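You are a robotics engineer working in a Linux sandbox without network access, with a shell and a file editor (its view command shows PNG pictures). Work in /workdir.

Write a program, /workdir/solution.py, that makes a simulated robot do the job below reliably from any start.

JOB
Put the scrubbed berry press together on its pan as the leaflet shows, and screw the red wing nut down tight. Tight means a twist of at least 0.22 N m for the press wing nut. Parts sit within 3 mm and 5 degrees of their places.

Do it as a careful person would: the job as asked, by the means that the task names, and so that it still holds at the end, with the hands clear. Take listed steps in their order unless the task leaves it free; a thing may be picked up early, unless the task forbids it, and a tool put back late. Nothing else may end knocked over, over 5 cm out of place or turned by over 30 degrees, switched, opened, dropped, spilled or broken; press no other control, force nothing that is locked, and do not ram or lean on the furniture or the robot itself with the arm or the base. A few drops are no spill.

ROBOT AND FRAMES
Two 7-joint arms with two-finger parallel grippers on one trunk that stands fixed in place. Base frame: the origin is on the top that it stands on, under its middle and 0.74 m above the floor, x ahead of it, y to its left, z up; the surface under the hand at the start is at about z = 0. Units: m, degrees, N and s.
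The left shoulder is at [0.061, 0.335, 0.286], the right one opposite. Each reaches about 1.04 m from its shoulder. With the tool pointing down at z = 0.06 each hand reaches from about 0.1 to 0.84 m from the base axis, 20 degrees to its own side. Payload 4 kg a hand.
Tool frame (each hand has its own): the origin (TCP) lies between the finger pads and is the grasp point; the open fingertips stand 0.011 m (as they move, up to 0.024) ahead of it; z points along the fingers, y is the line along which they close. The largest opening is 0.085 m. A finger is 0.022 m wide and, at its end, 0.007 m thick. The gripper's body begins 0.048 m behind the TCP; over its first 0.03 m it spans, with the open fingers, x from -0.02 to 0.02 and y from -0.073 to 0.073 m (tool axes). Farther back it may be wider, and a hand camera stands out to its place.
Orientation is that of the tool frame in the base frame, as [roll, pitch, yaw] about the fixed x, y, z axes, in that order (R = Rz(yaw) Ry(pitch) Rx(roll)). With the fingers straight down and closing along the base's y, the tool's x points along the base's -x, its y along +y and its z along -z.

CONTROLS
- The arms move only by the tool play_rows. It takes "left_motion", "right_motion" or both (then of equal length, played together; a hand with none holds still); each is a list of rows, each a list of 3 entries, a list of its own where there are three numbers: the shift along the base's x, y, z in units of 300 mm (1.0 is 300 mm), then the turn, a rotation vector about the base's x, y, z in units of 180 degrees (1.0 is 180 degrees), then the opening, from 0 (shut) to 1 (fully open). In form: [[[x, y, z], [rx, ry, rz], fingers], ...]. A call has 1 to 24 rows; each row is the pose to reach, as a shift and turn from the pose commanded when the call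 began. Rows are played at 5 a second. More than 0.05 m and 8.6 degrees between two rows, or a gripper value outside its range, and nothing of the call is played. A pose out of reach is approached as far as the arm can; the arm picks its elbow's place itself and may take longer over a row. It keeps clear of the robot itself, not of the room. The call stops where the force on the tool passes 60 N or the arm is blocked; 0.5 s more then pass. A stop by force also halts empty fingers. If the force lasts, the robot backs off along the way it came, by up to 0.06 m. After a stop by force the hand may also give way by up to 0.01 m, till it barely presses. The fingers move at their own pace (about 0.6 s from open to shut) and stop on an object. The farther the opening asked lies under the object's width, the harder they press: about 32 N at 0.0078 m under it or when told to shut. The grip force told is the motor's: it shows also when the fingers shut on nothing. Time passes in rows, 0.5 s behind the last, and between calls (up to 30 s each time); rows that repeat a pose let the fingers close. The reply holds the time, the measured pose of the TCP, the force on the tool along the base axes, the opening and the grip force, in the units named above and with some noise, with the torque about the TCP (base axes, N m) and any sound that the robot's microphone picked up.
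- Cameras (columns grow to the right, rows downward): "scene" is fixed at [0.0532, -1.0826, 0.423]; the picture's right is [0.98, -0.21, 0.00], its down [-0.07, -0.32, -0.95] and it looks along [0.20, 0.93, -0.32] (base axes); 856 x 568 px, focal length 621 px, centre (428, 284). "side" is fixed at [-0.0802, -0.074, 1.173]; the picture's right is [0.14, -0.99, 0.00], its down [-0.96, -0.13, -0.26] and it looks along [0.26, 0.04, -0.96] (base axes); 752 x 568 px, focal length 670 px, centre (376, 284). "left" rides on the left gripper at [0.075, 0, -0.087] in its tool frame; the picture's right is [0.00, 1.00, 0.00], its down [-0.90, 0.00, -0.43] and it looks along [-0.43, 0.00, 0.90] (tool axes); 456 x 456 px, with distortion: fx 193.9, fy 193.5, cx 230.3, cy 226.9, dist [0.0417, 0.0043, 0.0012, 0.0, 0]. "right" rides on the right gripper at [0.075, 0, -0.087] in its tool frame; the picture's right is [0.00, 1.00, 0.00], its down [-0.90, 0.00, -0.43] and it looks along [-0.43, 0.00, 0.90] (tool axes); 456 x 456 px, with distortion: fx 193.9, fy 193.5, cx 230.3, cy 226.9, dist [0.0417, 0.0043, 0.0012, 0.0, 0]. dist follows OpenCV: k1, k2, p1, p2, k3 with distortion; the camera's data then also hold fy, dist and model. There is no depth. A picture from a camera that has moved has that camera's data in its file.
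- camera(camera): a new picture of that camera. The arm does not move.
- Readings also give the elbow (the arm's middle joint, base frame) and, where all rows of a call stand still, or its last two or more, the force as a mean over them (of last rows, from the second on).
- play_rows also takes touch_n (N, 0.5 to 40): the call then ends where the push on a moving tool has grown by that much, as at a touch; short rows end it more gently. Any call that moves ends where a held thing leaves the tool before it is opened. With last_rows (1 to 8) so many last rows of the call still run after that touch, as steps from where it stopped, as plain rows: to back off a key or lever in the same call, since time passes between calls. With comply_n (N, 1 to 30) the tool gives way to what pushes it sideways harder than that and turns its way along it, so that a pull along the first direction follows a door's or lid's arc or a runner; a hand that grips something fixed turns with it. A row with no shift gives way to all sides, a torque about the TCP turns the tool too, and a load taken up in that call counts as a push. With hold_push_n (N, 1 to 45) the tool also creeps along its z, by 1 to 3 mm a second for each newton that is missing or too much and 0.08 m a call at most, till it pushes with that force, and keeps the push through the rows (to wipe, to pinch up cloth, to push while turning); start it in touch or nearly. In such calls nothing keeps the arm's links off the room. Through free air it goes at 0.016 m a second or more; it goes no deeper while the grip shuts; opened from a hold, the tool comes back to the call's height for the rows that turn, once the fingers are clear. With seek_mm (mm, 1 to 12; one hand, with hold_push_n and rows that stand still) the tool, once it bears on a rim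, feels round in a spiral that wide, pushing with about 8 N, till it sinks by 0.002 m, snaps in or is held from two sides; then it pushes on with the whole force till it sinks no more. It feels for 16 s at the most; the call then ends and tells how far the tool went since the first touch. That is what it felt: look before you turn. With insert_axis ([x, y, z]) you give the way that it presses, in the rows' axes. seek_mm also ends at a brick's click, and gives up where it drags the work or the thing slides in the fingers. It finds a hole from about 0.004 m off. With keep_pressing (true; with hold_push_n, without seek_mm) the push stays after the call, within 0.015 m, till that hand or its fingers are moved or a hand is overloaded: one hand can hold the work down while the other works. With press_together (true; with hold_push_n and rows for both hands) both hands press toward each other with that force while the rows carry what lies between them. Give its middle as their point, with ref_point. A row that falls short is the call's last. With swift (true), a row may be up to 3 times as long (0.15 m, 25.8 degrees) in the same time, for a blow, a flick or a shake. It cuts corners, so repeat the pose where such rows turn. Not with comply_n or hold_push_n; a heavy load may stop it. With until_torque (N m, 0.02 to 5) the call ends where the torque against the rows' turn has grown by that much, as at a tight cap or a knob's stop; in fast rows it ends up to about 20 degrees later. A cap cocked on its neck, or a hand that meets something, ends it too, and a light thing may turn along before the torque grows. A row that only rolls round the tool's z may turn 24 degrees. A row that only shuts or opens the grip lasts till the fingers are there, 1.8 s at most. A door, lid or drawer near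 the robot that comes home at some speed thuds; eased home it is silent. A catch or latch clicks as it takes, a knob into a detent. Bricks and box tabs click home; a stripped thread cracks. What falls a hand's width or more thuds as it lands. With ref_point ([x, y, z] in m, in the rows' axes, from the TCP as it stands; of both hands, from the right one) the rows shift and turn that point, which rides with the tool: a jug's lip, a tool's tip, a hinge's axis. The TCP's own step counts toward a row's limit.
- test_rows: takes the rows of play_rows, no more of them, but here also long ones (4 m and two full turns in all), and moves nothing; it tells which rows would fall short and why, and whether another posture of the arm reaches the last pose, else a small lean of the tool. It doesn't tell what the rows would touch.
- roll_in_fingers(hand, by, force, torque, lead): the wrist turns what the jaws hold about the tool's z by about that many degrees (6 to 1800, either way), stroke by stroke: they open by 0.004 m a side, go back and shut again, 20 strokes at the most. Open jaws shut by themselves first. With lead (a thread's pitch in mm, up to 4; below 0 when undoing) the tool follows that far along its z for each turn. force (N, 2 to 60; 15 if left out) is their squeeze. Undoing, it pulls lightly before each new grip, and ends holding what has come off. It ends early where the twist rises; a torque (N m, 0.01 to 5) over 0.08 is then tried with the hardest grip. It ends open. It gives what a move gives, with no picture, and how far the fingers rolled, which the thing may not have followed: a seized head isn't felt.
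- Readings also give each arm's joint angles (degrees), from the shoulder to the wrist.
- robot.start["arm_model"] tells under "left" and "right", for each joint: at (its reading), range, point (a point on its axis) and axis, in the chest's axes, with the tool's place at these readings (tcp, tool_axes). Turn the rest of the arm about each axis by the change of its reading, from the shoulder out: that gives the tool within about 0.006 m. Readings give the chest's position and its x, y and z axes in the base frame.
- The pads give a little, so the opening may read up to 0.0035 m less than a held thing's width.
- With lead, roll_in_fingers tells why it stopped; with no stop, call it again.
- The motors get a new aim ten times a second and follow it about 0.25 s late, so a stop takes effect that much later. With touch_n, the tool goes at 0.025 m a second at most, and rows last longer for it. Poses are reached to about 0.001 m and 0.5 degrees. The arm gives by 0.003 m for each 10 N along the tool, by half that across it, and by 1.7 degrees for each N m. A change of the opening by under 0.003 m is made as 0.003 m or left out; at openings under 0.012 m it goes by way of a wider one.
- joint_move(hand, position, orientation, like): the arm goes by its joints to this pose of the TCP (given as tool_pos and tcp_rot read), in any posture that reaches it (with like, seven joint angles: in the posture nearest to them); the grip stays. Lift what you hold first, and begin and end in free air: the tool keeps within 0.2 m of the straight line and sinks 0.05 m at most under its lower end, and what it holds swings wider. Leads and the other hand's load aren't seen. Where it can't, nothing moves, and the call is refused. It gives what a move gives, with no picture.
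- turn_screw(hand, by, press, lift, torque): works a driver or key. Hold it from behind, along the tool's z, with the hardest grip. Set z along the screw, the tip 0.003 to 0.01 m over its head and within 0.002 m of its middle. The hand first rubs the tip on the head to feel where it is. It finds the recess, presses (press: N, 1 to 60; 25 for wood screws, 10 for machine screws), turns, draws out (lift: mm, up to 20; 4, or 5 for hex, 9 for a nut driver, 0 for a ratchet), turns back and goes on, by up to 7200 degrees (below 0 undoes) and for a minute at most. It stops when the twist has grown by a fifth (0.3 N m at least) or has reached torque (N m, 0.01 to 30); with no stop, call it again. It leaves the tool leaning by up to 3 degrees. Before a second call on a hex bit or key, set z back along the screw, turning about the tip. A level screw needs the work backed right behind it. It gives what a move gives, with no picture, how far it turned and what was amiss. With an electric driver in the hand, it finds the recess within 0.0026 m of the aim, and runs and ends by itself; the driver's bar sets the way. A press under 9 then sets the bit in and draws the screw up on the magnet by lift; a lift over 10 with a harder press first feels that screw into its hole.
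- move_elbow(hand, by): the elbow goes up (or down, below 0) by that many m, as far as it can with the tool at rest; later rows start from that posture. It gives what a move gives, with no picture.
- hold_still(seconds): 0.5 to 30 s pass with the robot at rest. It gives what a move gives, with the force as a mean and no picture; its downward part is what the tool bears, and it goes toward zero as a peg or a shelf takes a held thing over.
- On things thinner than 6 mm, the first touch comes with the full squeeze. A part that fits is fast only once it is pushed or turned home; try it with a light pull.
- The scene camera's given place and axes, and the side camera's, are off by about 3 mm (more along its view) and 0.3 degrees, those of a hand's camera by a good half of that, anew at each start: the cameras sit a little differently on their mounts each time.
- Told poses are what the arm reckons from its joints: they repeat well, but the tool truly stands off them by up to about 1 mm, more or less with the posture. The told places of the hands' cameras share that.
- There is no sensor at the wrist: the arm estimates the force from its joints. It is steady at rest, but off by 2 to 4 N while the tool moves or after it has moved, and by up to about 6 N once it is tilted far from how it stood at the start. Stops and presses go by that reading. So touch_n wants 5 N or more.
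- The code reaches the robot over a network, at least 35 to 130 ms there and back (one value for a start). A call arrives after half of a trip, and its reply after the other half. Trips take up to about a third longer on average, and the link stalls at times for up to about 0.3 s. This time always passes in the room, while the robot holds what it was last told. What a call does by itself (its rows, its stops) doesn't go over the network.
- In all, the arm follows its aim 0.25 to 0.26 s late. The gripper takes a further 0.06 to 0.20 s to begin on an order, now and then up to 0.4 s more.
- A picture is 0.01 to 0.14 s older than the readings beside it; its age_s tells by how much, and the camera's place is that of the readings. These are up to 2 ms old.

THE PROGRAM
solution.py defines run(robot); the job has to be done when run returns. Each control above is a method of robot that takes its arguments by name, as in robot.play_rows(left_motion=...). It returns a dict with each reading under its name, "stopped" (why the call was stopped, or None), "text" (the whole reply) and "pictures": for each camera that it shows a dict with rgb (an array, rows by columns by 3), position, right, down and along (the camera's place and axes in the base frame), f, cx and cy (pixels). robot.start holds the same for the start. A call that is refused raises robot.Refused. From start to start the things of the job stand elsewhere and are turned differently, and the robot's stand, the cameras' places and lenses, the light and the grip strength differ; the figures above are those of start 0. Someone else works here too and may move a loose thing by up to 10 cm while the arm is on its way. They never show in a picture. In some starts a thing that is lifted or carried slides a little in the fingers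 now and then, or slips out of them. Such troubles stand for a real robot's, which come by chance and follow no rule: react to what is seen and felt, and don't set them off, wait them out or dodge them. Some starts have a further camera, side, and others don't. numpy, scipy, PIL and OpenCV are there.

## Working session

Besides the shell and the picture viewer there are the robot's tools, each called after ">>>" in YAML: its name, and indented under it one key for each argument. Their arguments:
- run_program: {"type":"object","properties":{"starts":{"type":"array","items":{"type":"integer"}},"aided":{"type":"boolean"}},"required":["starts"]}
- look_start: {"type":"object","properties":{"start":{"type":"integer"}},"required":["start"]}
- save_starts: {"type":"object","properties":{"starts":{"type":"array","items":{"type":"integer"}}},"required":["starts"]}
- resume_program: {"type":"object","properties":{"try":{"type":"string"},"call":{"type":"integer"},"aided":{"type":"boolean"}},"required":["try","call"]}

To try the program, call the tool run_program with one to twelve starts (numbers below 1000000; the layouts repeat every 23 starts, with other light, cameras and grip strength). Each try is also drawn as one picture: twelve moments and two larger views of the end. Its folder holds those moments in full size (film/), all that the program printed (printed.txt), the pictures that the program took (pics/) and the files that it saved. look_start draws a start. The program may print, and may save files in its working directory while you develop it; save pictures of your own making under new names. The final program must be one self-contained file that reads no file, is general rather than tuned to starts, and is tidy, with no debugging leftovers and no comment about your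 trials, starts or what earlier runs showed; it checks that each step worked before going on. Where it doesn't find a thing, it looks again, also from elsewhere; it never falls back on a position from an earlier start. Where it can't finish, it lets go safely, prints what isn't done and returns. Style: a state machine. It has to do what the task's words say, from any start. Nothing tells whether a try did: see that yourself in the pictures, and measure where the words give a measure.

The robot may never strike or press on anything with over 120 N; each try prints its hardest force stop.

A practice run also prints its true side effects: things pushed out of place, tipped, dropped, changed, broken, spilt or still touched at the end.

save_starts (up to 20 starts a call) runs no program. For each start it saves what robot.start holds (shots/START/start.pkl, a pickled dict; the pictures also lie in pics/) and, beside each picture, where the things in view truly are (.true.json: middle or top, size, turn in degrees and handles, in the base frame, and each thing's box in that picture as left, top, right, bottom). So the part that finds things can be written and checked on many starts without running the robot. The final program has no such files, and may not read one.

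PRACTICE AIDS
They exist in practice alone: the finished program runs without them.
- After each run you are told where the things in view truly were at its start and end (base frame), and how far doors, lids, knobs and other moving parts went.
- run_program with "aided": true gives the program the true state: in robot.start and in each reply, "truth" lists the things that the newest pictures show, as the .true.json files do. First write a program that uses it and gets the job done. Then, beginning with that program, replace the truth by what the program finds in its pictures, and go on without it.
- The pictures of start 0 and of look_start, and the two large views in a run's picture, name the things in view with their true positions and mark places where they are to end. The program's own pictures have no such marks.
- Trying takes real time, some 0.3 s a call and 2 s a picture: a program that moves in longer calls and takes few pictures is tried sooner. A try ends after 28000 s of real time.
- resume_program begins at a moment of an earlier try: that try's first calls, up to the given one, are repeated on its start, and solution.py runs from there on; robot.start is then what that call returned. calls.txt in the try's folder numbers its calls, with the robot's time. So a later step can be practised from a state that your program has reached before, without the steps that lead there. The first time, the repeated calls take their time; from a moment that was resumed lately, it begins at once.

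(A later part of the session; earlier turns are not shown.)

```bash
cd /workdir; cat src/f_find.py src/g_arm.py
```

```text
# ---------------------------------------------------------------- finding things

def grid(centre, half, spacing, z=0.0):
    """Points of a level square or oblong about centre."""
    steps = [np.arange(-count, count + 1) * spacing for count in np.round(np.broadcast_to(half, 2) / spacing)]
    return np.stack(np.meshgrid(centre[0] + steps[0], centre[1] + steps[1], [z], indexing="ij"), axis=-1)[:, :, 0]


def placement(body, offsets, line_maps, others=(), samples=100):
    """The body shifted by that of the offsets which best fits the line maps (one for each view), and its score."""
    total, count = np.zeros(len(offsets)), np.full(len(offsets), 0.3 * samples)
    for view, lines in line_maps.items():
        edges = body.visible_edges(view, others, masked=False)
        edges = edges[::len(edges) // samples + 1]
        points = apply(body.pose, edges[:, :3])
        x, y = view.outline(points, edges[:, 3:] @ body.pose[:3, :3].T)[1].T
        pixels = view.project(points + offsets[:, None])
        found, clear = lookup(lines, pixels), lookup(view.clear, pixels)
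        total += ((found[..., 0] * (x * x - y * y) + found[..., 1] * 2 * x * y) * clear).sum(axis=1)
        count += clear.sum(axis=1)
    scores = total / count
    return scores.max(), Body(body.shape, shift(*offsets[scores.argmax()]) @ body.pose)


def best_placement(shape, poses, half, spacing, views, others=(), axes=np.eye(3)):
    """The body that fits the pictures best, of those at the poses or up to half off them along the first two axes."""
    offsets = grid((0, 0), half, spacing).reshape(-1, 3) @ axes.T
    line_maps = {view: blurred(view.lines, max(1.0, 0.5 * spacing * view.focal[0] / length(view.eye - poses[0][:3, 3])))
                 for view in views}
    return max((placement(Body(shape, pose), offsets, line_maps, others) for pose in poses), key=first)[1]


def relocated(body, views, others, turning=3.0, within=0.003):
    """The body where the views show it, if that is within a short way of its pose. It may turn about the upright."""
    body = best_placement(body.shape, [body.pose], within, 0.001, views, others)
    return refined(body, views, (0.002, 0.002, 0, 0, 0, turning), others, reaches=(3, 2))


def nearest_views(point, views, count=6):
    return sorted((view for view in views if view.sees(point)), key=lambda view: length(view.eye - point))[:count]


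def learn_cast(view):
    """Takes the colour of the bare table, which fills most of the view, as neutral."""
    points = grid((0.28, view.eye[1]), (0.26, 0.4), 0.01).reshape(-1, 3)
    view.lens.cast = view.lens.cast + np.median(view.hues(points[view.sees(points)]), axis=0)


def find_pan(views):
    """The pan with its outlet on any of the ring's flats, or None."""
    points = grid((0.35, 0.0), (0.4, 0.7), 0.005, 0.06)
    votes = sum(view.sees(points) * np.where(view.hues(points)[..., 0] < -0.12, 1.0, -1.0) for view in views)
    disc = length(grid((0, 0), 0.14, 0.005))
    kernel = np.select([disc < 0.11, (disc > 0.125) & (disc < 0.14)], [1.0, -1.0])
    match = cv2.filter2D(np.sign(votes), -1, kernel, borderType=cv2.BORDER_CONSTANT)
    x, y, _ = points[np.unravel_index(match.argmax(), match.shape)]
    pan = best_placement(PAN, [shift(x, y) @ turn("z", angle) for angle in range(160, 205, 5)], 0.033, 0.003, views)
    pan = refined(pan, views, (0.005, 0.005, 0, 0, 0, 4))
    score, count = support(pan, views)
    return pan if score > 0.3 and count > 150 else None


def sighted_pan(pan, view, others=()):
    """The pan where this one view shows it, which shares the errors of the hand that took the view."""
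    pan = best_placement(PAN, [pan.pose], 0.007, 0.001, [view], others)
    return refined(pan, [view], (0.002, 0.002, 0.002, 0, 0, 0.5), others, reaches=(2.5, 2, 2))


def calibrate(lens, pan, views):
    """Learns where the camera truly sits from views of the pan from several sides; gives the pan."""
    slopes = np.vstack([np.hstack([np.eye(3, 2), -view.tool[:3, :3]]) for view in views])
    offsets = np.concatenate([sighted_pan(pan, view).middle - pan.middle for view in views])
    found = np.linalg.solve(slopes.T @ slopes + np.diag([0, 0, 0.02, 0.02, 0.02]), slopes.T @ offsets)
    pan, lens.mount = Body(PAN, shift(*found[:2]) @ pan.pose), shift(*found[2:]) @ lens.mount
    for reaches in ((3, 2, 2), (1.5, 1.5)):
        def moved(values, start=pan.pose):
            return nudged(start, [values[0], values[1], 0, 0, 0, values[2]])

        def place(values, view):
            return view.camera @ inverse(nudged(np.eye(4), values[3:])) @ inverse(view.camera) @ moved(values)

        found = fit_edges([(view, pan.visible_edges(view)) for view in views], place,
                          (0.002, 0.002, 3, 0.002, 0.002, 0.002, 0.05, 0.05, 0.1), reaches)
        pan, lens.mount = Body(PAN, moved(found)), lens.mount @ nudged(np.eye(4), found[3:])
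    return pan


def turn_to_outlet(pan, views):
    """The turn that makes the pan's x axis point to the hole in its floor, or None. Stains have less contrast."""
    patch = grid((OUTLET, 0), 0.008, 0.002, FLOOR).reshape(-1, 3)
    turns = [turn("z", angle) for angle in POCKET_ANGLES]
    greys = np.array([[lookup(view.image, view.project(apply(pan.pose @ turned, patch))).mean(axis=1) for view in views]
                      for turned in turns])
    contrasts = np.median(greys.std(axis=2) / (greys.mean(axis=2) + 1), axis=1)
    return turns[contrasts.argmax()] if contrasts.max() > 1.5 * np.sort(contrasts)[-2] else None


def find_leaflet(views, pan):
    """The leaflet on its stand behind the pan, or None."""
    centre = pan.pose[:3, 3] + [0.22, 0, 0]
    views = nearest_views(centre, views, 8)
    poses = [shift(*centre) @ turn("z", angle) for angle in range(-15, 16, 3)]
    leaflet = best_placement(LEAFLET, poses, (0.12, 0.36), 0.01, views)
    leaflet = refined(leaflet, views, (0.01, 0.01, 0, 0, 0, 3), reaches=(6, 4, 3))
    return leaflet if support(leaflet, views)[0] > 0.5 else None


def tinted(kind, view, points):
    return length(view.hues(points) - kind.hue) < 0.06 + 0.2 * length(np.array(kind.hue))


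def likeness(kind, views, cells, others):
    """In what share of the views each cell looks like the kind. Metal is as grey as the bench, but not blank."""
    votes, count = np.zeros(cells.shape[:2]), np.full(cells.shape[:2], 0.3)
    for view in views:
        pixels = view.project(cells)
        free = view.uncovered(apply(body.pose, hull) for body in others for hull in body.shape.hulls)
        weight = lookup(view.clear * free, pixels) * np.clip(unit(view.eye - cells)[..., 2] * 2 - 0.8, 0, 1)
        alike = tinted(kind, view, cells)
        if kind.hue == METAL:
            alike = alike * lookup(view.glints if kind is STRAINER else view.busy, pixels)
        votes += weight * alike
        count += weight
    return votes / count


def patches(kind, views, centre, half, others):
    """Places on the bench about centre that look like the kind, each after its merit; the likeliest first."""
    shape, spacing = kind.shape, 0.004
    cells = grid(centre, half, spacing, 0.034 if kind is STRAINER else min(shape.middle[2], 0.02))
    radius = length(shape.points[:, :2]).max()
    inside = length(grid((0, 0), 1.5 * radius + 0.008, spacing)) < radius
    kernel = inside / inside.sum() - 0.5 * ~inside / (~inside).sum()
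    match = cv2.filter2D(likeness(kind, views, cells, others), -1, kernel, borderType=cv2.BORDER_CONSTANT)
    while match.max() > 0.03:
        cell = cells[np.unravel_index(match.argmax(), match.shape)]
        yield match.max(), cell
        match[length(cells - cell) < 1.3 * radius + 0.01] = 0


def turned_to_lugs(hoop, views, others):
    """The pose of the hoop that has its lugs on the right two of its eight flats."""
    lugs = Shape(*hoop.shape.solids, edges=[edge for lug in LUGS for edge in lug.rims if edge[:, 2].max() > 0.022])
    return max((hoop.pose @ turn("z", angle) for angle in range(0, HOOP.period, 45)),
               key=lambda pose: support(Body(lugs, pose), views, others)[0])


def candidates(kind, views, centre, half, others, count):
    """Up to count bodies of the kind that stand on the bench about centre; the likeliest first."""
    found = []
    for merit, cell in itertools.islice(patches(kind, views, centre, half, others), count + 2):
        near = nearest_views(cell, views)
        poses = [shift(*cell[:2]) @ turn("z", angle) for angle in range(0, kind.period or 1, 9)]
        body = best_placement(kind.shape, poses, 0.012 + length(kind.shape.points[:, :2]).max() / 5, 0.003, near, others)
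        body = refined(body, near, (0.004, 0.004, 0, 0, 0, 5 * bool(kind.period)), others)
        if kind is HOOP:
            body.pose = turned_to_lugs(body, near, others)
        found.append((support(body, near, others)[0] + 0.3 * merit, body))
    return [body for score, body in sorted(found, key=first, reverse=True) if score > kind.sure + 0.15][:count]


def unexplained_lines(view, others):
    """The view's line map without the edges of the known bodies."""
    mask = np.ones(view.clear.shape, np.float32)
    for body in others:
        for pixel in view.project(apply(body.pose, body.visible_edges(view, others)[:, :3])).round().astype(int):
            cv2.circle(mask, pixel.tolist(), 2, 0, -1)
    return blurred(view.lines * mask[..., None], 1.5)


def laid_down(kind, body):
    """The body laid exactly on the bench if it lies about so, else None."""
    for lying in kind.lying:
        laid = Body(body.shape, shift(*body.middle[:2]) @ turn("z", heading(body.pose[:2, 2])) @ lying)
        if np.abs(laid.distance(body.points)).max() < 0.0035:
            return laid
    return None


def toppled(kind, views, foot, others):
    """Bodies of the kind that lie or lean near where its foot came down, each with its foot toward that point."""
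    shape, spacing = kind.shape, 0.005
    cells = np.stack([grid(foot, 0.15, spacing, z) for z in np.arange(spacing, 0.17, spacing)], axis=2)
    seen = np.array([view.sees(cells) for view in views])
    alike = (seen & [tinted(kind, view, cells) for view in views]).sum(axis=0)
    room = (alike >= np.maximum(2, seen.sum(axis=0) - 1)) & (np.min([body.distance(cells, 0.01) for body in others], 0) > 0)
    middles, padded = np.argwhere(room[..., :24]), np.pad(room, 10)
    line_maps = {view: unexplained_lines(view, others) for view in views}
    core, found = np.array([(x, 0, z) for x in (-0.01, 0.01) for z in (-0.038, 0, 0.038)]), []
    for tilt, roll in itertools.product((2, *range(10, 91, 10)), np.arange(0, 180, 22.5)):
        for yaw in np.arange(0, 360 if tilt < 90 else 180, 10 / np.sin(np.radians(tilt))):
            attitude = turn("z", yaw) @ turn("y", tilt) @ turn("z", roll)
            steps = np.round(apply(attitude, core) / spacing).astype(int) + 10
            places = cells[tuple(middles[padded[tuple((middles[:, None] + steps).T)].all(axis=0)].T)]
            if len(places):
                centre = places.mean(axis=0)
                body = Body(shape, shift(*centre) @ attitude @ shift(*-shape.middle))
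                found.append(placement(body, places - centre, line_maps, samples=30))
    for _, body in sorted(found, key=first, reverse=True)[:12]:
        body = refined(body, views, (0.004,) * 3 + (10,) * 3, others, reaches=(4, 3, 3, 2))
        if length(apply(body.pose, 2 * shape.middle) - foot * [1, 1, 0]) < length(body.pose[:3, 3] - foot * [1, 1, 0]):
            body.pose = body.pose @ shift(*2 * shape.middle) @ turn("x", 180)
        body = laid_down(kind, body) or body
        if min(body.points[:, 2].min(), *(other.distance(body.points).min() for other in others)) > -0.005:
            yield body


def likeliest(kind, bodies, views, others):
    """That of the bodies which the views bear out best, or None if they bear out none."""
    scores = [(score * count / (count + 40), body) for body in bodies for score, count in [support(body, views, others)]]
    score, body = max(scores, key=first, default=(0, None))
    return body if score > kind.sure + 0.08 else None


def swung(body, view, pivot):
    """The held body as the view shows it: it may have swung about the pivot, where the pads hold it."""
    axes = view.tool[:3, :3]
    poses = [nudged(shift(*pivot), np.append(np.zeros(3), angle * axes[:, 1])) @ shift(*-pivot) @ body.pose
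             for angle in range(-20, 21, 2)]
    found = best_placement(body.shape, poses, 0.003, 0.0015, [view], axes=axes[:, [0, 2, 1]])
    bodies = [refined(start, [view], (0.001, 0, 0.001, 0, 1.5, 0), reaches=(3, 2), axes=axes) for start in (body, found)]
    return bodies[int(support(bodies[1], [view])[0] > support(bodies[0], [view])[0] + 0.08)]


def slid(body, view):
    """The held body as the view shows it: it may have slid down between the pads."""
    edges = body.visible_edges(view)
    points = apply(body.pose, edges[:, :3])
    pixels, normals = view.outline(points, edges[:, 3:] @ body.pose[:3, :3].T)
    telling = np.minimum(((view.project(points - 0.001 * UP) - pixels) * normals).sum(axis=1) ** 2, 0.25)
    drops = np.arange(-0.001, 0.025, 0.0005)
    pixels = view.project(points - drops[:, None, None] * UP)
    weights = telling * lookup(view.clear, pixels)
    scores = (view.agreement(pixels, normals) * weights).sum(axis=1) / (weights.sum(axis=1) + 0.3)
    best = (scores - 0.12 * np.minimum(np.abs(drops) / 0.003, 1)).argmax()
    return Body(body.shape, shift(z=-drops[best]) @ body.pose)


# ---------------------------------------------------------------- driving the arms

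TOUCH = 7.0


class Setback(Exception):
    """A step that did not work as planned."""


class Readings:
    """The robot, and the newest of each of its readings."""

    def __init__(self, robot):
        self.robot, self.values = robot, dict(robot.start)

    def call(self, control, **arguments):
        try:
            reply = getattr(self.robot, control)(**arguments)
        except self.robot.Refused as refusal:
            raise Setback(f"{control} was refused: {refusal}") from None
        self.values.update(reply)
        return reply


class Arm:
    ROWS_PER_CALL = 24

    def __init__(self, readings, hand):
        self.readings, self.hand = readings, hand
        self.side = 1 if hand == "left" else -1
        self.kinematics = Kinematics(readings.robot.start, hand)
        self.aim, self.grip = self.pose, min(self.opening, FULL_OPENING)
        picture = readings.robot.start["pictures"].get(hand) or self._picture()
        self.lens = Lens(inverse(self.pose) @ camera_pose(picture))
        self.first_view = View(picture, self.lens, self.pose, self.grip)
        foot = self.kinematics.points[0, :2]
        self.base = Body(Shape(Tube(0, 0.047, 0, 0.2, foot), Tube(0, 0.058, 0.2, 0.33, foot)), np.eye(4))

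    def _reading(self, name):
        return np.array(self.readings.values[f"{self.hand}_{name}"], float)

    @property
    def pose(self):
        pose = shift(*self._reading("tool_pos"))
        pose[:3, :3] = Rotation.from_euler("xyz", self._reading("tcp_rot"), degrees=True).as_matrix()
        return pose

    @property
    def height(self):
        return self._reading("tool_pos")[2]

    @property
    def posture(self):
        return np.radians(self._reading("joint angles"))

    @property
    def wrist_turn(self):
        """How far the last joint is turned counterclockwise, as seen from above."""
        return np.degrees(self.posture[6]) * np.sign(self.kinematics.chain(self.posture[None])[2][0, 6, 2])

    @property
    def opening(self):
        return float(self._reading("gripper_width"))

    @property
    def force(self):
        return self._reading("wrist_force")

    @property
    def torque(self):
        return self._reading("ft_torque")

    def body(self):
        """The whole arm, as it stands now, as an obstacle."""
        (tool,), (points,), _ = self.kinematics.chain(self.posture[None])
        palm = apply(tool, (0, 0, -0.11))
        return Body(Shape(Rod(points[1], points[3], 0.065), Rod(points[3], points[5], 0.06), Rod(points[5], palm, 0.06),
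                          Ball(palm, 0.11), Ball(apply(tool, (0, 0, -0.03)), 0.08)), np.eye(4))

    def _picture(self):
        return self.readings.call("camera", camera=self.hand)["pictures"][self.hand]

    def look(self):
        return View(self._picture(), self.lens, self.pose, min(self.opening, FULL_OPENING))

    def _rows(self, poses):
        changes = difference(np.array(poses), self.aim) / [0.3, 0.3, 0.3, 180, 180, 180]
        return [[change[:3].tolist(), change[3:].tolist(), self.grip / FULL_OPENING] for change in changes]

    def _calls(self, goals, stride, sweep, pause):
        """The poses on the way through the goals, in lots that one call can play."""
        poses, start = [], self.aim
        for goal in goals:
            change = difference(goal, start)
            count = int(np.ceil(max(length(change[:3]) / stride, length(change[3:]) / sweep, 1e-6)))
            poses += [nudged(start, change * step / count) for step in range(1, count + 1)]
            start = goal
        poses += poses[-1:] * pause
        size = min(self.ROWS_PER_CALL, int(170 / sweep))
        return [poses[begin:begin + size] for begin in range(0, len(poses), size)]

    def move(self, *goals, stride=0.04, sweep=7.0, pause=0, **options):
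        """Moves along straight lines through the goals; tells why it stopped early, else None."""
        for poses in self._calls(goals, stride, sweep, pause):
            reply = self.readings.call("play_rows", **{f"{self.hand}_motion": self._rows(poses)}, **options)
            short = next((f"{name}: {text}" for name, text in reply.items() if "out of reach" in name), None)
            if reply["stopped"] or short:
                self.aim = self.pose
                return reply["stopped"] or short
            self.aim = poses[-1]
        return None

    def go(self, *goals, **options):
        """A move through free air, which has to arrive."""
        why = self.move(*goals, **options)
        if why:
            raise Setback(why)
        if length(difference(self.aim, self.pose)[:3]) > 0.002:
            self.aim = self.pose

    def feel(self, *goals, stride=0.005):
        """A slow move that ends at a touch; tells whether there was one."""
        why = self.move(*goals, stride=stride, touch_n=TOUCH)
        if why and "as much as was asked" not in why:
            raise Setback(why)
        return bool(why)

    def settle(self, goal, point):
        """Comes down onto the goal, as judged at a point of the tool frame.

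        Friction makes the joints stop short in a way that repeats, so each correction also comes from above.
        """
        for _ in range(3):
            self.aim, above = self.pose, shift(z=0.006) @ goal
            self.go(above, above, goal, stride=0.012, pause=1)
            if length(apply(goal, point) - apply(self.pose, point)) < 0.0005:
                break

    def rise_to(self, height, stride=0.015):
        if self.height < height:
            self.aim = self.pose
            self.go(shift(z=height - self.height) @ self.aim, stride=stride)

    def sink_to(self, height, stride=0.005):
        """Feels its way straight down. A touch is tried once more, as the force estimate may have been wrong."""
        for _ in range(4):
            before = self.height
            if before < height + 0.001 or not self.feel(shift(z=height - before) @ self.aim, stride=stride):
                return
            if before - self.height < 0.002:
                return
            stride = min(stride, 0.002)

    def twist(self, axis, degrees, sweep, **options):
        """Rolls the tool about the z axis of the pose axis; tells whether the torque stopped it."""
        self.aim = self.pose
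        goals = [axis @ turn("z", angle) @ inverse(axis) @ self.aim for angle in np.linspace(0, degrees, 4)[1:]]
        why = self.move(*goals, sweep=sweep, **options)
        self.aim = self.pose
        if why and "the torque grew" not in why:
            raise Setback(why)
        return bool(why)

    def set_opening(self, opening, pause=2):
        self.grip = float(np.clip(opening, 0, FULL_OPENING))
        self.move(self.aim, pause=pause)

    def swing(self, posture):
        """Goes to the posture on a straight line of the joints, in pieces short enough to be taken directly."""
        start = self.posture
        pieces = int(np.ceil((np.abs(posture - start) / np.radians([50, 40, 50, 50, 80, 60, 150])).max() + 1e-9))
        for like in np.linspace(start, posture, pieces + 1)[1:]:
            goal = self.kinematics.pose(like)
            try:
                why = self.readings.call(
                    "joint_move", hand=self.hand, position=goal[:3, 3].tolist(), like=np.degrees(like).tolist(),
                    orientation=Rotation.from_matrix(goal[:3, :3]).as_euler("xyz", degrees=True).tolist())["stopped"]
            except Setback:
                why = self.move(*self.kinematics.chain(np.linspace(self.posture, like, 7)[1:])[0])
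            arrived = not why and length(difference(goal, self.pose)[:3]) < 0.003
            self.aim = goal if arrived else self.pose
            if why or np.abs(self.posture - like).max() > np.radians(25):
                raise Setback(why or "the arm took another posture")
```

```bash
cd /workdir; cat src/h_world.py; sed -n 1,270p src/j_job.py
```

```text
# ---------------------------------------------------------------- planning

HOVER = 0.31
RISES = np.array([0, 0.005, 0.008, 0.012, 0.025, 0.04, 0.06, 0.085, 0.115, 0.15, 0.2, 1.0])
# The courses of ways: at each corner the rise, and how far the tool has drawn back toward the wrist.
STRAIGHT = np.array([(0.0, 0.0)])
SLANTED = np.array([(0.006, 0.0), (0.04, 0.04), (0.25, 0.09)])
FLAT = np.array([(0.002, 0.0), (0.012, 0.06), (0.25, 0.1)])


def tightness(room):
    """From 0 with ample room to 1 with none left; infinite where room lacks."""
    return np.where(room > 0, np.exp(-np.abs(room)), np.inf)


def travel_cost(posture, postures):
    return 0.06 * np.abs(postures - posture) @ [1, 1, 1, 1, 1, 1, 0.5]


@dataclass(eq=False)
class Way:
    """A path between a tool pose and the free air above it, where the arm has the posture top."""
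    end: np.ndarray
    course: np.ndarray = field(default_factory=lambda: STRAIGHT)
    cost: float = 0.0
    top: np.ndarray = None

    def at(self, rise):
        rise = min(rise, HOVER - self.end[2, 3])
        back = unit(-(self.end[:3, 2] + 0.1 * self.end[:3, 0]) * [1, 1, 0])
        return shift(*(rise * UP + np.interp(rise, *self.course.T) * back)) @ self.end

    def between(self, start, stop):
        """The poses to go through from one rise to another."""
        corners = [rise for rise in self.course[:2, 0] if min(start, stop) < rise < max(start, stop)]
        return [self.at(rise) for rise in sorted(corners, reverse=stop < start) + [stop]]


class World:
    """What stands on the bench, as far as it is known. The bench and its pan stand in a corner of the room.

    The last piece of furniture is the leaflet: until that is found, all the room that it could take up.
    """

    CORNER = np.array([0.46, 0.615])
    BERTH = 0.012

    def __init__(self, arms, pan):
        self.pan = pan
        unknown = Body(Shape(Block((0.25, 0.9, 0.27), shift(0.34, 0.1, 0.135))), shift(*pan.pose[:3, 3]))
        self.furniture = [Body(TRUNK, np.eye(4)), *[arm.base for arm in arms], unknown]
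        self.resting = {arm: arm.body() for arm in arms}
        self.things = []

    def occluders(self, *but):
        return [body for body in (self.pan, *self.furniture, *self.things) if body not in but]

    def gaps(self, spheres, arm, ignore=()):
        """How much room each set of spheres has. What is no part of the job gets a wider berth."""
        centres, radii = spheres[..., :3], spheres[..., 3]
        nearest = (self.pan.pose[:2, 3] + self.CORNER - centres[..., :2]).min(axis=-1) - self.BERTH
        wide = self.furniture + [body for other, body in self.resting.items() if other is not arm]
        for body in (*wide, self.pan, *self.things):
            if body not in ignore:
                distance = body.distance(centres, radii + 0.06) - (self.BERTH if body in wide else 0.0005)
                nearest = np.minimum(nearest, distance)
        return np.where((centres[..., 2] > 1.3 * radii - 0.002).all(axis=-1), (nearest - radii).min(axis=-1), -1.0)

    def hand_risk(self, arm, tools, carried, ignore=()):
        spheres = np.broadcast_to(carried, tools.shape[:-2] + carried.shape).copy()
        spheres[..., :3] = carried[:, :3] @ np.swapaxes(tools[..., :3, :3], -1, -2) + tools[..., None, :3, 3]
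        return tightness(self.gaps(spheres, arm, ignore) / 0.008)

    def link_risk(self, arm, postures):
        hand, links = arm.kinematics.spheres(postures, hand_spheres(FULL_OPENING)[::3])
        own = length(hand[:, :, None, :3] - links[:, None, :4, :3]) - hand[:, :, None, 3] - links[:, None, :4, 3]
        return tightness(np.minimum(self.gaps(links, arm, [arm.base]), own.min(axis=(1, 2))) / 0.025)

    def posture_risk(self, arm, postures):
        straight_wrist = np.exp(-np.abs(postures[:, 5]) / 0.25)
        return self.link_risk(arm, postures) + tightness((arm.kinematics.leeway(postures) - 3) / 10) + straight_wrist

    def best_posture(self, arm, goals, carried):
        """The safest near posture that holds one of the goals, or None."""
        postures, which = arm.kinematics.solutions(goals)
        if not len(postures):
            return None
        costs = (self.hand_risk(arm, goals, carried)[which] + self.posture_risk(arm, postures)
                 + travel_cost(arm.posture, postures))
        return postures[costs.argmin()] if np.isfinite(costs.min()) else None

    def best_way(self, arm, ways, loads, start):
        """The best of the ways for an arm that comes from the posture start, or None.

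        Each load is a set of spheres that ride with the tool from some height up, and the bodies that it may touch.
        """
        paths = np.array([[way.at(rise) for rise in RISES] for way in ways])
        costs = np.array([0.3 * way.course.any() for way in ways])
        costs += np.max([np.where(paths[..., 2, 3] < lowest, 0.0, self.hand_risk(arm, paths, spheres, ignore))
                         for spheres, lowest, ignore in loads], axis=(0, 2))
        free = np.flatnonzero(np.isfinite(costs))
        if not len(free):
            return None
        postures, which = arm.kinematics.solutions(paths[free, 0])
        if not len(postures):
            return None
        which, risks = free[which], self.posture_risk(arm, postures)
        for goals in paths[which][:, [5, 7, 9, 10, 11]].swapaxes(0, 1):
            before, postures = postures, arm.kinematics.follow(postures, goals, 3)
            smooth = arm.kinematics.reaches(postures, goals) & (np.abs(postures - before).max(axis=1) < 0.7)
            risks = np.maximum(risks, np.where(smooth, self.posture_risk(arm, postures), np.inf))
        costs = costs[which] + risks + travel_cost(start, postures)
        best = costs.argmin()
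        return replace(ways[which[best]], cost=costs[best], top=postures[best]) if np.isfinite(costs[best]) else None

    def route(self, arm, goal, carried):
        """Postures to swing through, the goal last."""
        kinematics, ends = arm.kinematics, np.array([arm.posture, goal])

        def risks(postures):
            tools = kinematics.chain(postures)[0]
            return np.maximum(self.hand_risk(arm, tools, carried), self.link_risk(arm, postures)), tools[:, 2, 3]

        bearable, heights = risks(ends)
        bearable, lowest = np.clip(bearable.max() + 0.1, 0.4, 1.0), heights.min() - 0.03

        def clear(a, b):
            risk, heights = risks(np.linspace(a, b, int(np.abs(b - a).max() / 0.07) + 3)[1:-1])
            return risk.max() <= bearable and heights.min() > lowest

        if clear(*ends):
            return [goal]
        random = np.random.default_rng(0)
        trees = [[[ends[0]]], [[goal]]]
        for attempt in range(400):
            near, far = trees[attempt % 2], trees[1 - attempt % 2]
            spread = np.radians([30, 20, 30, 20, 30, 25, 40]) * (0.4 + attempt / 150)
            via = np.clip(ends[0] + random.random(7) * (goal - ends[0]) + spread * random.normal(size=7),
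                          kinematics.low + 0.1, kinematics.high - 0.1)
            branch, other = (min(tree, key=lambda path: length(path[-1] - via)) for tree in (near, far))
            if clear(branch[-1], via):
                near.append(branch + [via])
                if clear(via, other[-1]):
                    path = branch + [via] + other[::-1]
                    return (path[::-1] if attempt % 2 else path)[1:]
        raise Setback("no way leads there")


# ---------------------------------------------------------------- the job

OPEN_HAND = hand_spheres(FULL_OPENING)
PARKED = np.radians([0, -30, 0, 55, 0, 55])
APPROACH_PLAY = 0.02
RELEASE_PLAY = 0.008
SEATED_WITHIN = 0.0035
PROBES = 0.001 * np.array([(0, 0, 0), (2, 0, 0), (-2, 0, 0), (0, 1.5, 0), (0, -1.5, 0), (4, 0, 0), (-4, 0, 0)])
SNUG_TORQUE = 0.2
TIGHT_TORQUE = 0.45
MOST_STROKES = 25
SETBACKS_PER_SEAT = 14
LOOK_HEIGHT = 0.135


@dataclass(eq=False)
class Part(Body):
    kind: Kind = None
    seat: Seat = None

    @property
    def leaning(self):
        return not self.upright and not laid_down(self.kind, self)

    def spheres(self, frame):
        """The part as spheres in a frame that has this pose in the part's own."""
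        points = self.shape.points[::len(self.shape.points) // 90 + 1]
        return np.pad(apply(inverse(frame), points), ((0, 0), (0, 1)), constant_values=0.001)


@dataclass(eq=False)
class Task:
    """One trip of a part to a seat. While the part is carried, hold is the tool's pose in the part's frame.

    foot is where the part's origin was last known to be. For the nut, strokes counts the turns of the wrist,
    and torque is what the last of them ran up against.
    """
    part: Part
    seat: Seat
    arm: Arm
    grip: Grip
    way: Way
    foot: np.ndarray
    hold: np.ndarray = None
    setbacks: int = 0
    strokes: int = 0
    torque: float = 0.0

    @property
    def rise(self):
        """How far the hand is above the end of its way."""
        return self.arm.height - self.way.end[2, 3]

    @property
    def gripped(self):
        return abs(self.arm.opening - self.grip.width) < min(0.004, self.grip.width / 2)


class Job:
    """The state machine. Each state is a method that returns the next state, or raises a Setback."""

    def __init__(self, robot):
        self.readings = Readings(robot)
        self.arms = [Arm(self.readings, hand) for hand in ("left", "right")]
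        self.views = [arm.first_view for arm in self.arms]
        self.world = self.rack = self.task = self.active = None
        self.parts, self.pans, self.mishaps = [], {}, Counter()
        self.setbacks = 0

    def run(self):
        for view in self.views:
            learn_cast(view)
        state = self.locate_pan
        while state != self.finish and self.setbacks < SETBACKS_PER_SEAT:
            try:
                state = state()
            except Setback as setback:
                print(f"Setback in {state.__name__}: {setback}")
                self.setbacks += 1
                if self.task:
                    state = self.recover
        self.finish()

    @property
    def open_seats(self):
        return [seat for seat in SEATS if not any(part.seat is seat for part in self.parts)]

    # ------------------------------------------------------------ getting about

    def travel(self, arm, posture, carried=OPEN_HAND):
        if self.active not in (None, arm):
            self.park(self.active)
        self.active = arm
        for via in self.world.route(arm, posture, carried):
            arm.swing(via)

    def park(self, arm):
        self.travel(arm, np.append(PARKED, np.clip(arm.posture[6], -2, 2)))
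        self.world.resting[arm], self.active = arm.body(), None

    def retreat(self):
        """Takes the hand up into free air: along its way if it is on that, else straight up."""
        arm, way, rise = self.active or self.task.arm, self.task.way, self.task.rise
        if way.course.any() and length(way.at(rise)[:3, 3] - arm.pose[:3, 3]) < 0.02:
            arm.aim = arm.pose
            arm.go(*way.between(rise, 1), stride=0.015)
        arm.rise_to(HOVER - 0.001)

    def look_from(self, arms, eye, azimuths=range(0, 360, 30), tilts=(10, 25)):
        """A view from the point eye by the first of the arms that gets there, in a list; else an empty list."""
        for arm in arms:
            goals = np.array([aimed(azimuth, tilt) for azimuth in azimuths for tilt in tilts])
            goals[:, :3, 3] = eye - goals[:, :3, :3] @ arm.lens.mount[:3, 3]
            posture = self.world.best_posture(arm, goals, OPEN_HAND)
            if posture is not None:
                self.travel(arm, posture)
                if arm.opening < FULL_OPENING - 0.01:
                    arm.set_opening(FULL_OPENING)
                return [arm.look()]
        return []

    def look_over_side(self, arm):
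        """Views of the arm's half of the bench, from other places after each setback."""
        centre = self.world.pan.pose[:3, 3] + apply(turn("z", 140 * self.setbacks), (0.04 * bool(self.setbacks), 0, 0))
        return [view for x, y in ((-0.15, 0.2), (0.1, 0.2), (0.13, 0.42), (-0.07, 0.45))
                for view in self.look_from([arm], centre + [x, arm.side * y, 0.42])]

    # ------------------------------------------------------------ planning

    def way_to_seat(self, arm, seat, grip, hold, start):
        turns = STRAINER.turns if seat.any_turn else seat.kind.turns
        ways = [Way(end) for end in self.world.pan.pose @ seat.pose @ turns @ hold]
        return self.world.best_way(arm, ways, [(hand_spheres(grip.width + RELEASE_PLAY), 0, ())], start)

    def way_to_part(self, arm, part, grip, courses):
        """The best way for the open hand to the part, and back with it. It may touch what it touches now."""
        ends = part.pose @ part.kind.turns @ grip.pose
        if part.pose[2, 2] > 0.9 and part.pose[2, 3] > 0.003:
            courses = STRAIGHT, SLANTED + [0.104, 0]
        free = self.world.gaps(part.spheres(inverse(part.pose))[:, None], arm, [part]) > 0.003
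        height = ends[:, 2, 3].max()
        loads = [(hand_spheres(grip.width + APPROACH_PLAY), 0, ()), (OPEN_HAND, max(height + 0.059, LOOK_HEIGHT), ())]
        ways = [Way(end, course) for end in ends for course in courses]
        if free.any():
            loads.append((part.spheres(grip.pose)[free], height + 0.007, [part]))
        return self.world.best_way(arm, ways, loads, arm.posture)

    def picks(self, parts, grips, courses):
        """The ways to grip one of the parts, each as (cost, part, arm, grip, way)."""
        found = []
        for part, (rank, grip), arm in itertools.product(parts, enumerate(grips), self.arms):
            way = self.way_to_part(arm, part, grip, courses)
            if way:
                habit = 0.2 * min(rank, 6) + 0.3 * (arm is not self.active) + 0.4 * self.mishaps[part, arm, grip]
                found.append((way.cost + habit, part, arm, grip, way))
        return found

    def free_spots(self, part):
        """Points of the bare bench, the roomiest and nearest first."""
        centre, spots = self.world.pan.pose[:3, 3], []
        points = grid((0.38, centre[1]), (0.2, 0.44), 0.04).reshape(-1, 3)
        room = np.min([body.distance(points + 0.03 * UP) for body in self.world.occluders(part)], 0) - part.shape.radius
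        merits = np.minimum(room, 0.1) - 0.05 * length(points - part.middle) - 0.05 * length(points - centre)
        for best in np.argsort(-merits):
            if room[best] > 0.02 and all(length(points[best] - spot) > 0.1 for spot in spots):
                spots.append(points[best])
        return spots[:4]

    def standing_room(self, part):
        """Seats to stand the part on for a while: for a stave the free slots of the rack."""
        to_pan = inverse(self.world.pan.pose)
        if part.kind is not STAVE:
            return [Seat(part.kind, to_pan @ shift(*spot), 0.0, True, 0.005) for spot in self.free_spots(part)]
        others = self.world.occluders(part, self.rack)
        return [Seat(STAVE, to_pan @ slot, slot[2, 3] + SLOT_DEPTH) for slot in self.rack.pose @ SLOTS
                if min(body.distance(apply(slot, STAVE.shape.points)).min() for body in others) > 0.003]

    def lying_room(self, part):
        """Seats to lay a toppled part on, with its top toward the robot's side."""
        return [Seat(part.kind, inverse(self.world.pan.pose) @ shift(*spot) @ turn("z", angle) @ lying, lying[2, 3], short=0.01)
                for spot in self.free_spots(part) for angle in (130, 180, 230) for lying in part.kind.lying
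                if not part.upright]

    def best_task(self, picks, seats):
        """The best of the picks that also leads to one of the seats that there are for its part, or None."""
        best_cost, best, seats = np.inf, None, cache(seats)
        for cost, part, arm, grip, way in sorted(picks, key=first):
            for seat in seats(part) if cost + 0.4 < best_cost else ():
                onward = self.way_to_seat(arm, seat, grip, grip.pose, way.top)
                if onward and cost + onward.cost < best_cost:
                    best_cost, best = cost + onward.cost, Task(part, seat, arm, grip, way, part.pose[:3, 3])
        return best

    # ------------------------------------------------------------ looking

    def racked(self):
        """For each slot of the rack the stave that stands in it, or None."""
        staves = [part for part in self.parts if part.kind is STAVE and part.upright and part in self.world.things]
        return [next((stave for stave in staves if length(stave.middle - apply(slot, STAVE.shape.middle)) < 0.005), None)
                for slot in self.rack.pose @ SLOTS]

    def sight(self, part, views):
        """Corrects the part's place by the views; tells whether the last of them shows it there.

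        A stave has little outline against the others, so it is placed by the rack that it stands in.
        """
        racked, others = self.racked(), self.world.occluders(part)
        if part in racked:
            rack = Body(rack_shape(racked), self.rack.pose)
            self.rack.pose = relocated(rack, views, self.world.occluders(self.rack, *racked), turning=1).pose
            for stave, slot in zip(racked, self.rack.pose @ SLOTS):
                if stave:
                    stave.pose = min(slot @ STAVE.turns, key=lambda pose: angle_between(pose[:3, 0], stave.pose[:3, 0]))
            found = part
        elif part.leaning:
            found = refined(part, views, (0.001,) * 3 + (1,) * 3, others)
        else:
            found = relocated(part, views, others, turning=3 * bool(part.kind.period or not part.upright))
        seen = support(found, views[-1:], others)[0] > part.kind.sure
        if seen:
            part.pose = found.pose
        return seen

    def measure(self):
        """Takes the held part's place in the hand from a picture; gives the pan as the same picture shows it.

        A part that was picked up toppled may also sit turned between the pads.
        """
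        task = self.task
        view = task.arm.look()
        held = slid(Body(task.part.shape, view.tool @ inverse(task.hold)), view)
        if not task.part.upright:
            held = swung(held, view, apply(view.tool, (0, 0, fingertip(task.grip.width) - 0.005)))
        task.hold = inverse(held.pose) @ view.tool
        return refined(self.pans[task.arm], [view], (0.0005, 0.0005, 0.0003, 0, 0, 0.1), self.world.things + [held],
                       reaches=(2.5, 2))

    def is_seated(self, part, seat):
        """Whether the part's pose is that of the seat, as closely as a picture can tell."""
        errors = difference(part.pose @ part.kind.turns, self.pans[self.task.arm].pose @ seat.pose)
        turned = 0 if seat.any_turn or not part.kind.period else length(errors[:, 3:]).min()
        return length(errors[0, :3]) < 0.003 and turned < 5

    # ------------------------------------------------------------ the states that find things

    def locate_pan(self):
        """Finds the pan, from where the hands are or else from higher up."""
        if self.setbacks:
            for arm in self.arms:
                roll = 60 * np.sign(arm.posture[6])
                arm.go(shift(z=min(0.05, 0.5 - arm.height)) @ arm.aim @ turn("z", roll))
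                self.views.append(arm.look())
        pan = find_pan(self.views)
        if not pan:
            raise Setback("the pan was not found")
        self.world, self.views, self.setbacks = World(self.arms, pan), [], 0
        return self.survey

    def survey(self):
        """Measures the pan with each hand's camera, and takes pictures of the whole bench."""
        world, pan_views = self.world, []
        centre = world.pan.pose[:3, 3]
        self.park(self.arms[1])
        for arm in self.arms:
            outward, near = heading(centre - arm.kinematics.shoulder) + 13 * self.setbacks * (-1) ** self.setbacks, []
            for swing, tilt, height in ((-110, 0, 0.33), (-40, 15, 0.4), (40, 0, 0.33), (110, 15, 0.4)):
                azimuth = outward + swing * arm.side
                eye = centre + apply(turn("z", azimuth), (0 if tilt else 0.06, 0, height))
```

```bash
cd /workdir; sed -n 271,600p src/j_job.py
```

```text
                near += self.look_from([arm], eye, azimuth + np.array([-10, 0, 10]), [tilt])
            if len(near) < 3:
                raise Setback("the pan could not be seen from enough sides")
            self.pans[arm] = calibrate(arm.lens, world.pan, near)
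            pan_views += near
            self.views += near + self.look_over_side(arm)
        turned = turn_to_outlet(self.pans[arm], pan_views)
        if turned is None:
            raise Setback("the pan's outlet was not found")
        self.pans = {arm: Body(PAN, pan.pose @ turned) for arm, pan in self.pans.items()}
        world.pan, self.setbacks = self.pans[arm], 0
        return self.take_stock

    def take_stock(self):
        """Finds the leaflet, the rack and the loose parts in the pictures, after a setback in more of them."""
        world = self.world
        for arm in self.arms[::-1] if self.setbacks else ():
            self.views += self.look_over_side(arm)
        world.things, parts = [], []
        leaflet = find_leaflet(self.views, world.pan)
        if leaflet:
            world.furniture[-1] = leaflet
        elif self.setbacks < 2:
            raise Setback("the leaflet was not found")
        for kind in (FULL_RACK, PRESS_PLATE, NUT, COLLAR, SPACER, HOOP, DRAIN_PLATE, STRAINER):
            count = max(1, sum(seat.kind is kind for seat in SEATS))
            found = candidates(kind, self.views, world.pan.pose[:3, 3] + [0.04, 0, 0], (0.4, 0.6), world.occluders(), count)
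            if len(found) < count:
                raise Setback(f"the {kind.name} was not found")
            if kind is FULL_RACK:
                self.rack = Body(RACK, found[0].pose)
                parts += [Part(STAVE.shape, self.rack.pose @ slot, STAVE) for slot in SLOTS]
            else:
                parts += [Part(kind.shape, body.pose, kind) for body in found]
            world.things = [self.rack] + parts
        self.parts, self.views, self.setbacks = parts, [], 0
        return self.choose

    def search(self):
        """Looks for a part that may not be where it was thought to be: first nearby, then all over the bench."""
        task, part, kind, world = self.task, self.task.part, self.task.part.kind, self.world
        if part in world.things:
            world.things.remove(part)
        arms, others = sorted(self.arms, key=lambda arm: arm is not task.arm), world.occluders()
        eyes = [apply(turn("z", 35 * self.setbacks + azimuth), (0.1, 0, 0.35)) for azimuth in range(0, 360, 90)]
        views = [view for eye in eyes for view in self.look_from(arms, task.foot * [1, 1, 0] + eye, tilts=[10])]
        found = candidates(kind, views, task.foot, 0.16, others, 1)
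        if len(views) > 1:
            found.append(relocated(Body(part.shape, part.pose), views, others, 3 * bool(kind.period), 0.006))
            found += toppled(kind, views, task.foot, others) if kind is STAVE else []
        body = likeliest(kind, found, views, others)
        if not body:
            views += [view for arm in arms for view in self.look_over_side(arm)]
            bench = kind, views, world.pan.pose[:3, 3] + [0.04, 0, 0], (0.4, 0.6), others
            body = next(iter(candidates(*bench, 1)), None)
            if not body:
                task.foot = next(patches(*bench), (0, task.foot))[1] if self.setbacks % 2 else part.pose[:3, 3]
                raise Setback(f"the {kind.name} was not found")
        part.pose = body.pose
        world.things.append(part)
        if task.seat in SEATS[:-1] and self.is_seated(part, task.seat):
            part.seat, self.setbacks = task.seat, 0
        return self.choose

    # ------------------------------------------------------------ the states that move a part

    def choose(self):
        """Plans the trip that fills the next seat, or else one that puts its part where it can be gripped anew.

        A part that leans goes first, since it may lean on the others.
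        """
        if not self.open_seats:
            return self.finish
        seat, kind = self.open_seats[0], self.open_seats[0].kind
        loose = [part for part in self.parts if part.kind is kind and not part.seat]
        for parts in ([part for part in loose if part.leaning], loose):
            task = self.best_task(self.picks(parts, kind.grips, (STRAIGHT, SLANTED)), lambda part: [seat])
            if not task:
                picks = self.picks(parts, kind.spare_grips + kind.grips, (STRAIGHT, SLANTED, FLAT))
                task = self.best_task(picks, self.standing_room) or self.best_task(picks, self.lying_room)
            if task:
                self.task = task
                self.setbacks += task.seat is not seat
                self.mishaps[task.part, task.arm, task.grip] += task.seat is not seat
                return self.approach
        raise Setback(f"no grip on the {kind.name}")

    def approach(self):
        """Brings the open fingers about the part, looking at it on the way."""
        part, arm, way = self.task.part, self.task.arm, self.task.way
        self.travel(arm, way.top)
        hold, rise, views = inverse(part.pose) @ way.end, max(0.06, LOOK_HEIGHT - way.end[2, 3]), []
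        arm.grip = FULL_OPENING
        arm.go(*way.between(1, rise), pause=1)
        for lower in (0.045, 0.0, 0.0):
            views.append(arm.look())
            if not self.sight(part, views):
                raise Setback(f"the {part.kind.name} is not where it was")
            if part.kind is HOOP and len(views) == 1:
                part.pose = turned_to_lugs(part, views, self.world.occluders(part))
            if length(difference(part.pose @ hold, way.end)[3:]) > 20:
                self.retreat()
                self.setbacks += 1
                return self.choose
            way.end, arm.grip = part.pose @ hold, self.task.grip.width + APPROACH_PLAY
            if rise > lower and arm.feel(way.at(rise), *way.between(rise, lower)):
                raise Setback(f"the hand met something on its way to the {part.kind.name}")
            rise = lower
        if length(way.end[:3, 3] - arm.pose[:3, 3]) > 0.001:
            arm.aim = arm.pose
            arm.go(way.end, pause=1)
        return self.grasp

    def grasp(self):
        """Grips the part and lifts it. The pads square it up, save for shifts along them and a turn between them."""
        task, arm = self.task, self.task.arm
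        arm.set_opening(0)
        if not task.gripped:
            raise Setback(f"the {task.part.kind.name} is not between the fingers")
        error = difference(inverse(task.way.end) @ arm.pose, np.eye(4)) * [1, 0, 1, 0, 1, 0]
        task.hold = inverse(task.part.pose) @ task.way.end @ nudged(np.eye(4), error)
        self.world.things.remove(task.part)
        arm.go(*task.way.between(0, 0.04), stride=0.01)
        arm.go(*task.way.between(0.04, 1))
        return self.carry

    def carry(self):
        """Brings the held part to just over its guide and lines it up."""
        task, arm, seat = self.task, self.task.arm, self.task.seat
        way = self.way_to_seat(arm, seat, task.grip, task.hold, arm.posture)
        if not way:
            raise Setback(f"no way to the seat of the {seat.kind.name}")
        task.way = way
        self.travel(arm, way.top, np.vstack([hand_spheres(task.grip.width), task.part.spheres(task.hold)]))
        turned = heading((inverse(self.world.pan.pose @ seat.pose) @ way.end @ inverse(task.hold))[:2, 0])
        entry = seat.entry - seat.pose[2, 3]
        arm.go(way.at(entry + 0.04), pause=1)
        for rise in (entry + 0.018, entry + 0.008):
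            way.end = self.measure().pose @ seat.pose @ turn("z", turned) @ task.hold
            arm.settle(way.at(rise), inverse(task.hold)[:3, 3])
        return self.insert

    def insert(self):
        """Lowers the part until it rests on its seat. Where it catches on a rim, it is tried a little to the side."""
        task, arm, way = self.task, self.task.arm, self.task.way
        place, entry = way.end @ inverse(task.hold), task.seat.entry - task.seat.pose[2, 3]
        for probe in apply(turn("z", heading(way.end[:2, 1]) + 90), PROBES):
            if probe.any():
                way.end = shift(*probe) @ place @ task.hold
                arm.rise_to(way.end[2, 3] + entry + 0.005)
                arm.settle(way.at(entry + 0.005), inverse(task.hold)[:3, 3])
            arm.sink_to(way.end[2, 3] + entry - 0.006, stride=0.0015)
            if task.rise < entry - 0.004:
                arm.sink_to(way.end[2, 3] - 0.004)
            if task.rise > task.seat.short + SEATED_WITHIN:
                self.measure()
                way.end = shift(*probe) @ place @ task.hold
            if task.rise <= task.seat.short + SEATED_WITHIN:
                task.part.pose, task.hold = way.end @ inverse(task.hold), None
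                task.foot = task.part.pose[:3, 3]
                self.world.things.append(task.part)
                return self.screw if task.seat is SEATS[-1] else self.release
        raise Setback(f"the {task.part.kind.name} did not go home")

    def release(self):
        task, arm = self.task, self.task.arm
        arm.set_opening(task.grip.width + RELEASE_PLAY)
        arm.go(shift(z=0.04) @ arm.aim, stride=0.01)
        arm.grip = min(task.grip.width + 0.03, FULL_OPENING)
        arm.go(shift(z=0.03) @ arm.aim, pause=1)
        return self.check

    def check(self):
        """Makes sure from a picture that the part has stayed where it was put."""
        task = self.task
        seen = self.sight(task.part, [task.arm.look()])
        task.arm.go(task.way.at(1))
        if task.seat not in SEATS:
            return self.choose if seen else self.search
        if not seen or not self.is_seated(task.part, task.seat):
            raise Setback(f"the {task.part.kind.name} is not seen in its place")
        task.part.seat, self.setbacks = task.seat, 0
        return self.choose

    # ------------------------------------------------------------ the states that screw the nut down

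    def screw(self):
        """Turns the nut by its hub for as far as the wrist can roll, or till it runs snug."""
        task, arm = self.task, self.task.arm
        task.strokes, task.torque = task.strokes + 1, 0.0
        if task.strokes > MOST_STROKES:
            raise Setback("the wing nut does not go down")
        stroke = max(arm.wrist_turn + 140, 0)
        if arm.twist(task.part.pose, -stroke, 4, hold_push_n=4, until_torque=SNUG_TORQUE):
            task.torque = SNUG_TORQUE
        return self.inspect_nut

    def tighten(self):
        """The hub would slip between the pads, so the fingers stay just clear of it and drive the wings."""
        task = self.task
        task.torque = 0.0
        if task.arm.twist(task.part.pose, -70, 1, until_torque=TIGHT_TORQUE) and abs(task.arm.torque[2]) > 0.4:
            task.torque = TIGHT_TORQUE
        return self.inspect_nut

    def inspect_nut(self):
        """Lifts the hand off the nut and looks how that stands. A torque counts only once the nut is down."""
        task, arm, nut = self.task, self.task.arm, self.task.part
        arm.set_opening(task.grip.width + APPROACH_PLAY)
        arm.rise_to(task.way.end[2, 3] + 0.042)
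        views, others, bottom = [arm.look()], self.world.occluders(nut), task.seat.pose[2, 3]
        poses = [shift(*nut.pose[:2, 3], bottom + 0.006) @ turn("z", angle) for angle in range(0, NUT.period, 5)]
        found = best_placement(nut.shape, poses, (0, 0.008), 0.002, views, others, turn("x", 90)[:3, :3])
        found = refined(found, views, (0, 0, 0.003, 0, 0, 3), others)
        if support(found, views, others)[0] < NUT.sure:
            arm.twist(nut.pose, -30 * np.sign(arm.wrist_turn), 7)
            raise Setback("the wing nut is not seen on the spindle")
        nut.pose = found.pose
        if nut.pose[2, 3] > bottom + SEATED_WITHIN:
            task.torque = 0.0
        if task.torque < TIGHT_TORQUE:
            return self.regrip
        nut.seat = task.seat
        arm.rise_to(HOVER)
        return self.choose

    def regrip(self):
        """Rolls the wrist back and brings the fingers about the nut's hub again."""
        task, arm, nut = self.task, self.task.arm, self.task.part
        back = 70 - arm.wrist_turn
        back += wrapped(heading(nut.pose[:2, 0]) - heading(arm.pose[:2, 0]) - back, NUT.period)
        arm.twist(nut.pose, back, 7)
        goal = min(nut.pose @ NUT.turns @ NUT.grips[0].pose, key=lambda pose: length(difference(pose, arm.pose)[3:]))
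        if arm.feel(shift(z=0.025) @ goal, goal):
            raise Setback("the hand met something on its way to the wing nut")
        arm.set_opening(task.grip.width + 0.004 if task.torque else 0)
        return self.tighten if task.torque else self.screw

    # ------------------------------------------------------------ the states for trouble, and the last ones

    def holds_part(self):
        return bool(self.task) and self.task.hold is not None and self.task.gripped

    def recover(self):
        """Takes the hand up into free air, and goes on from what it still holds."""
        task, arm = self.task, self.task.arm
        if task.strokes:
            return self.inspect_nut
        task.setbacks += 1
        self.mishaps[task.part, arm, task.grip] += 1
        if self.holds_part():
            self.retreat()
            return self.put_aside if task.setbacks > 1 else self.carry
        if task.hold is not None:
            task.foot = (arm.pose @ inverse(task.hold))[:3, 3]
            task.part.pose, task.hold = task.way.end @ inverse(task.hold), None
        if arm.grip == 0:
            arm.set_opening(task.grip.width + RELEASE_PLAY)
        self.retreat()
        return self.choose if task.part.seat else self.search

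    def put_aside(self):
        """Sends the held part to a free place instead of its seat."""
        task = self.task
        for seats in (self.standing_room(task.part), self.lying_room(task.part)):
            ways = [(self.way_to_seat(task.arm, seat, task.grip, task.hold, task.arm.posture), seat)
                    for seat in seats if not np.allclose(seat.pose, task.seat.pose)]
            ways = [(way.cost, seat) for way, seat in ways if way]
            if ways:
                task.seat = min(ways, key=first)[1]
                break
        return self.carry

    def finish(self):
        """Sets down what the hand may still hold, clears the hand away and tells how things stand."""
        with suppress(Setback):
            if self.holds_part():
                self.retreat()
                self.put_aside()
                self.carry()
        with suppress(Setback):
            if self.holds_part():
                self.task.arm.sink_to(0.02)
            if self.active:
                self.active.set_opening(self.active.opening + RELEASE_PLAY)
                self.active.rise_to(HOVER)
                self.park(self.active)
        left = ", ".join(f"{count} x {name}" for name, count in Counter(seat.kind.name for seat in self.open_seats).items())
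        print(f"Not done. Not in place: {left}." if left else "The press is put together and its wing nut is tight.")


def run(robot):
    Job(robot).run()
```

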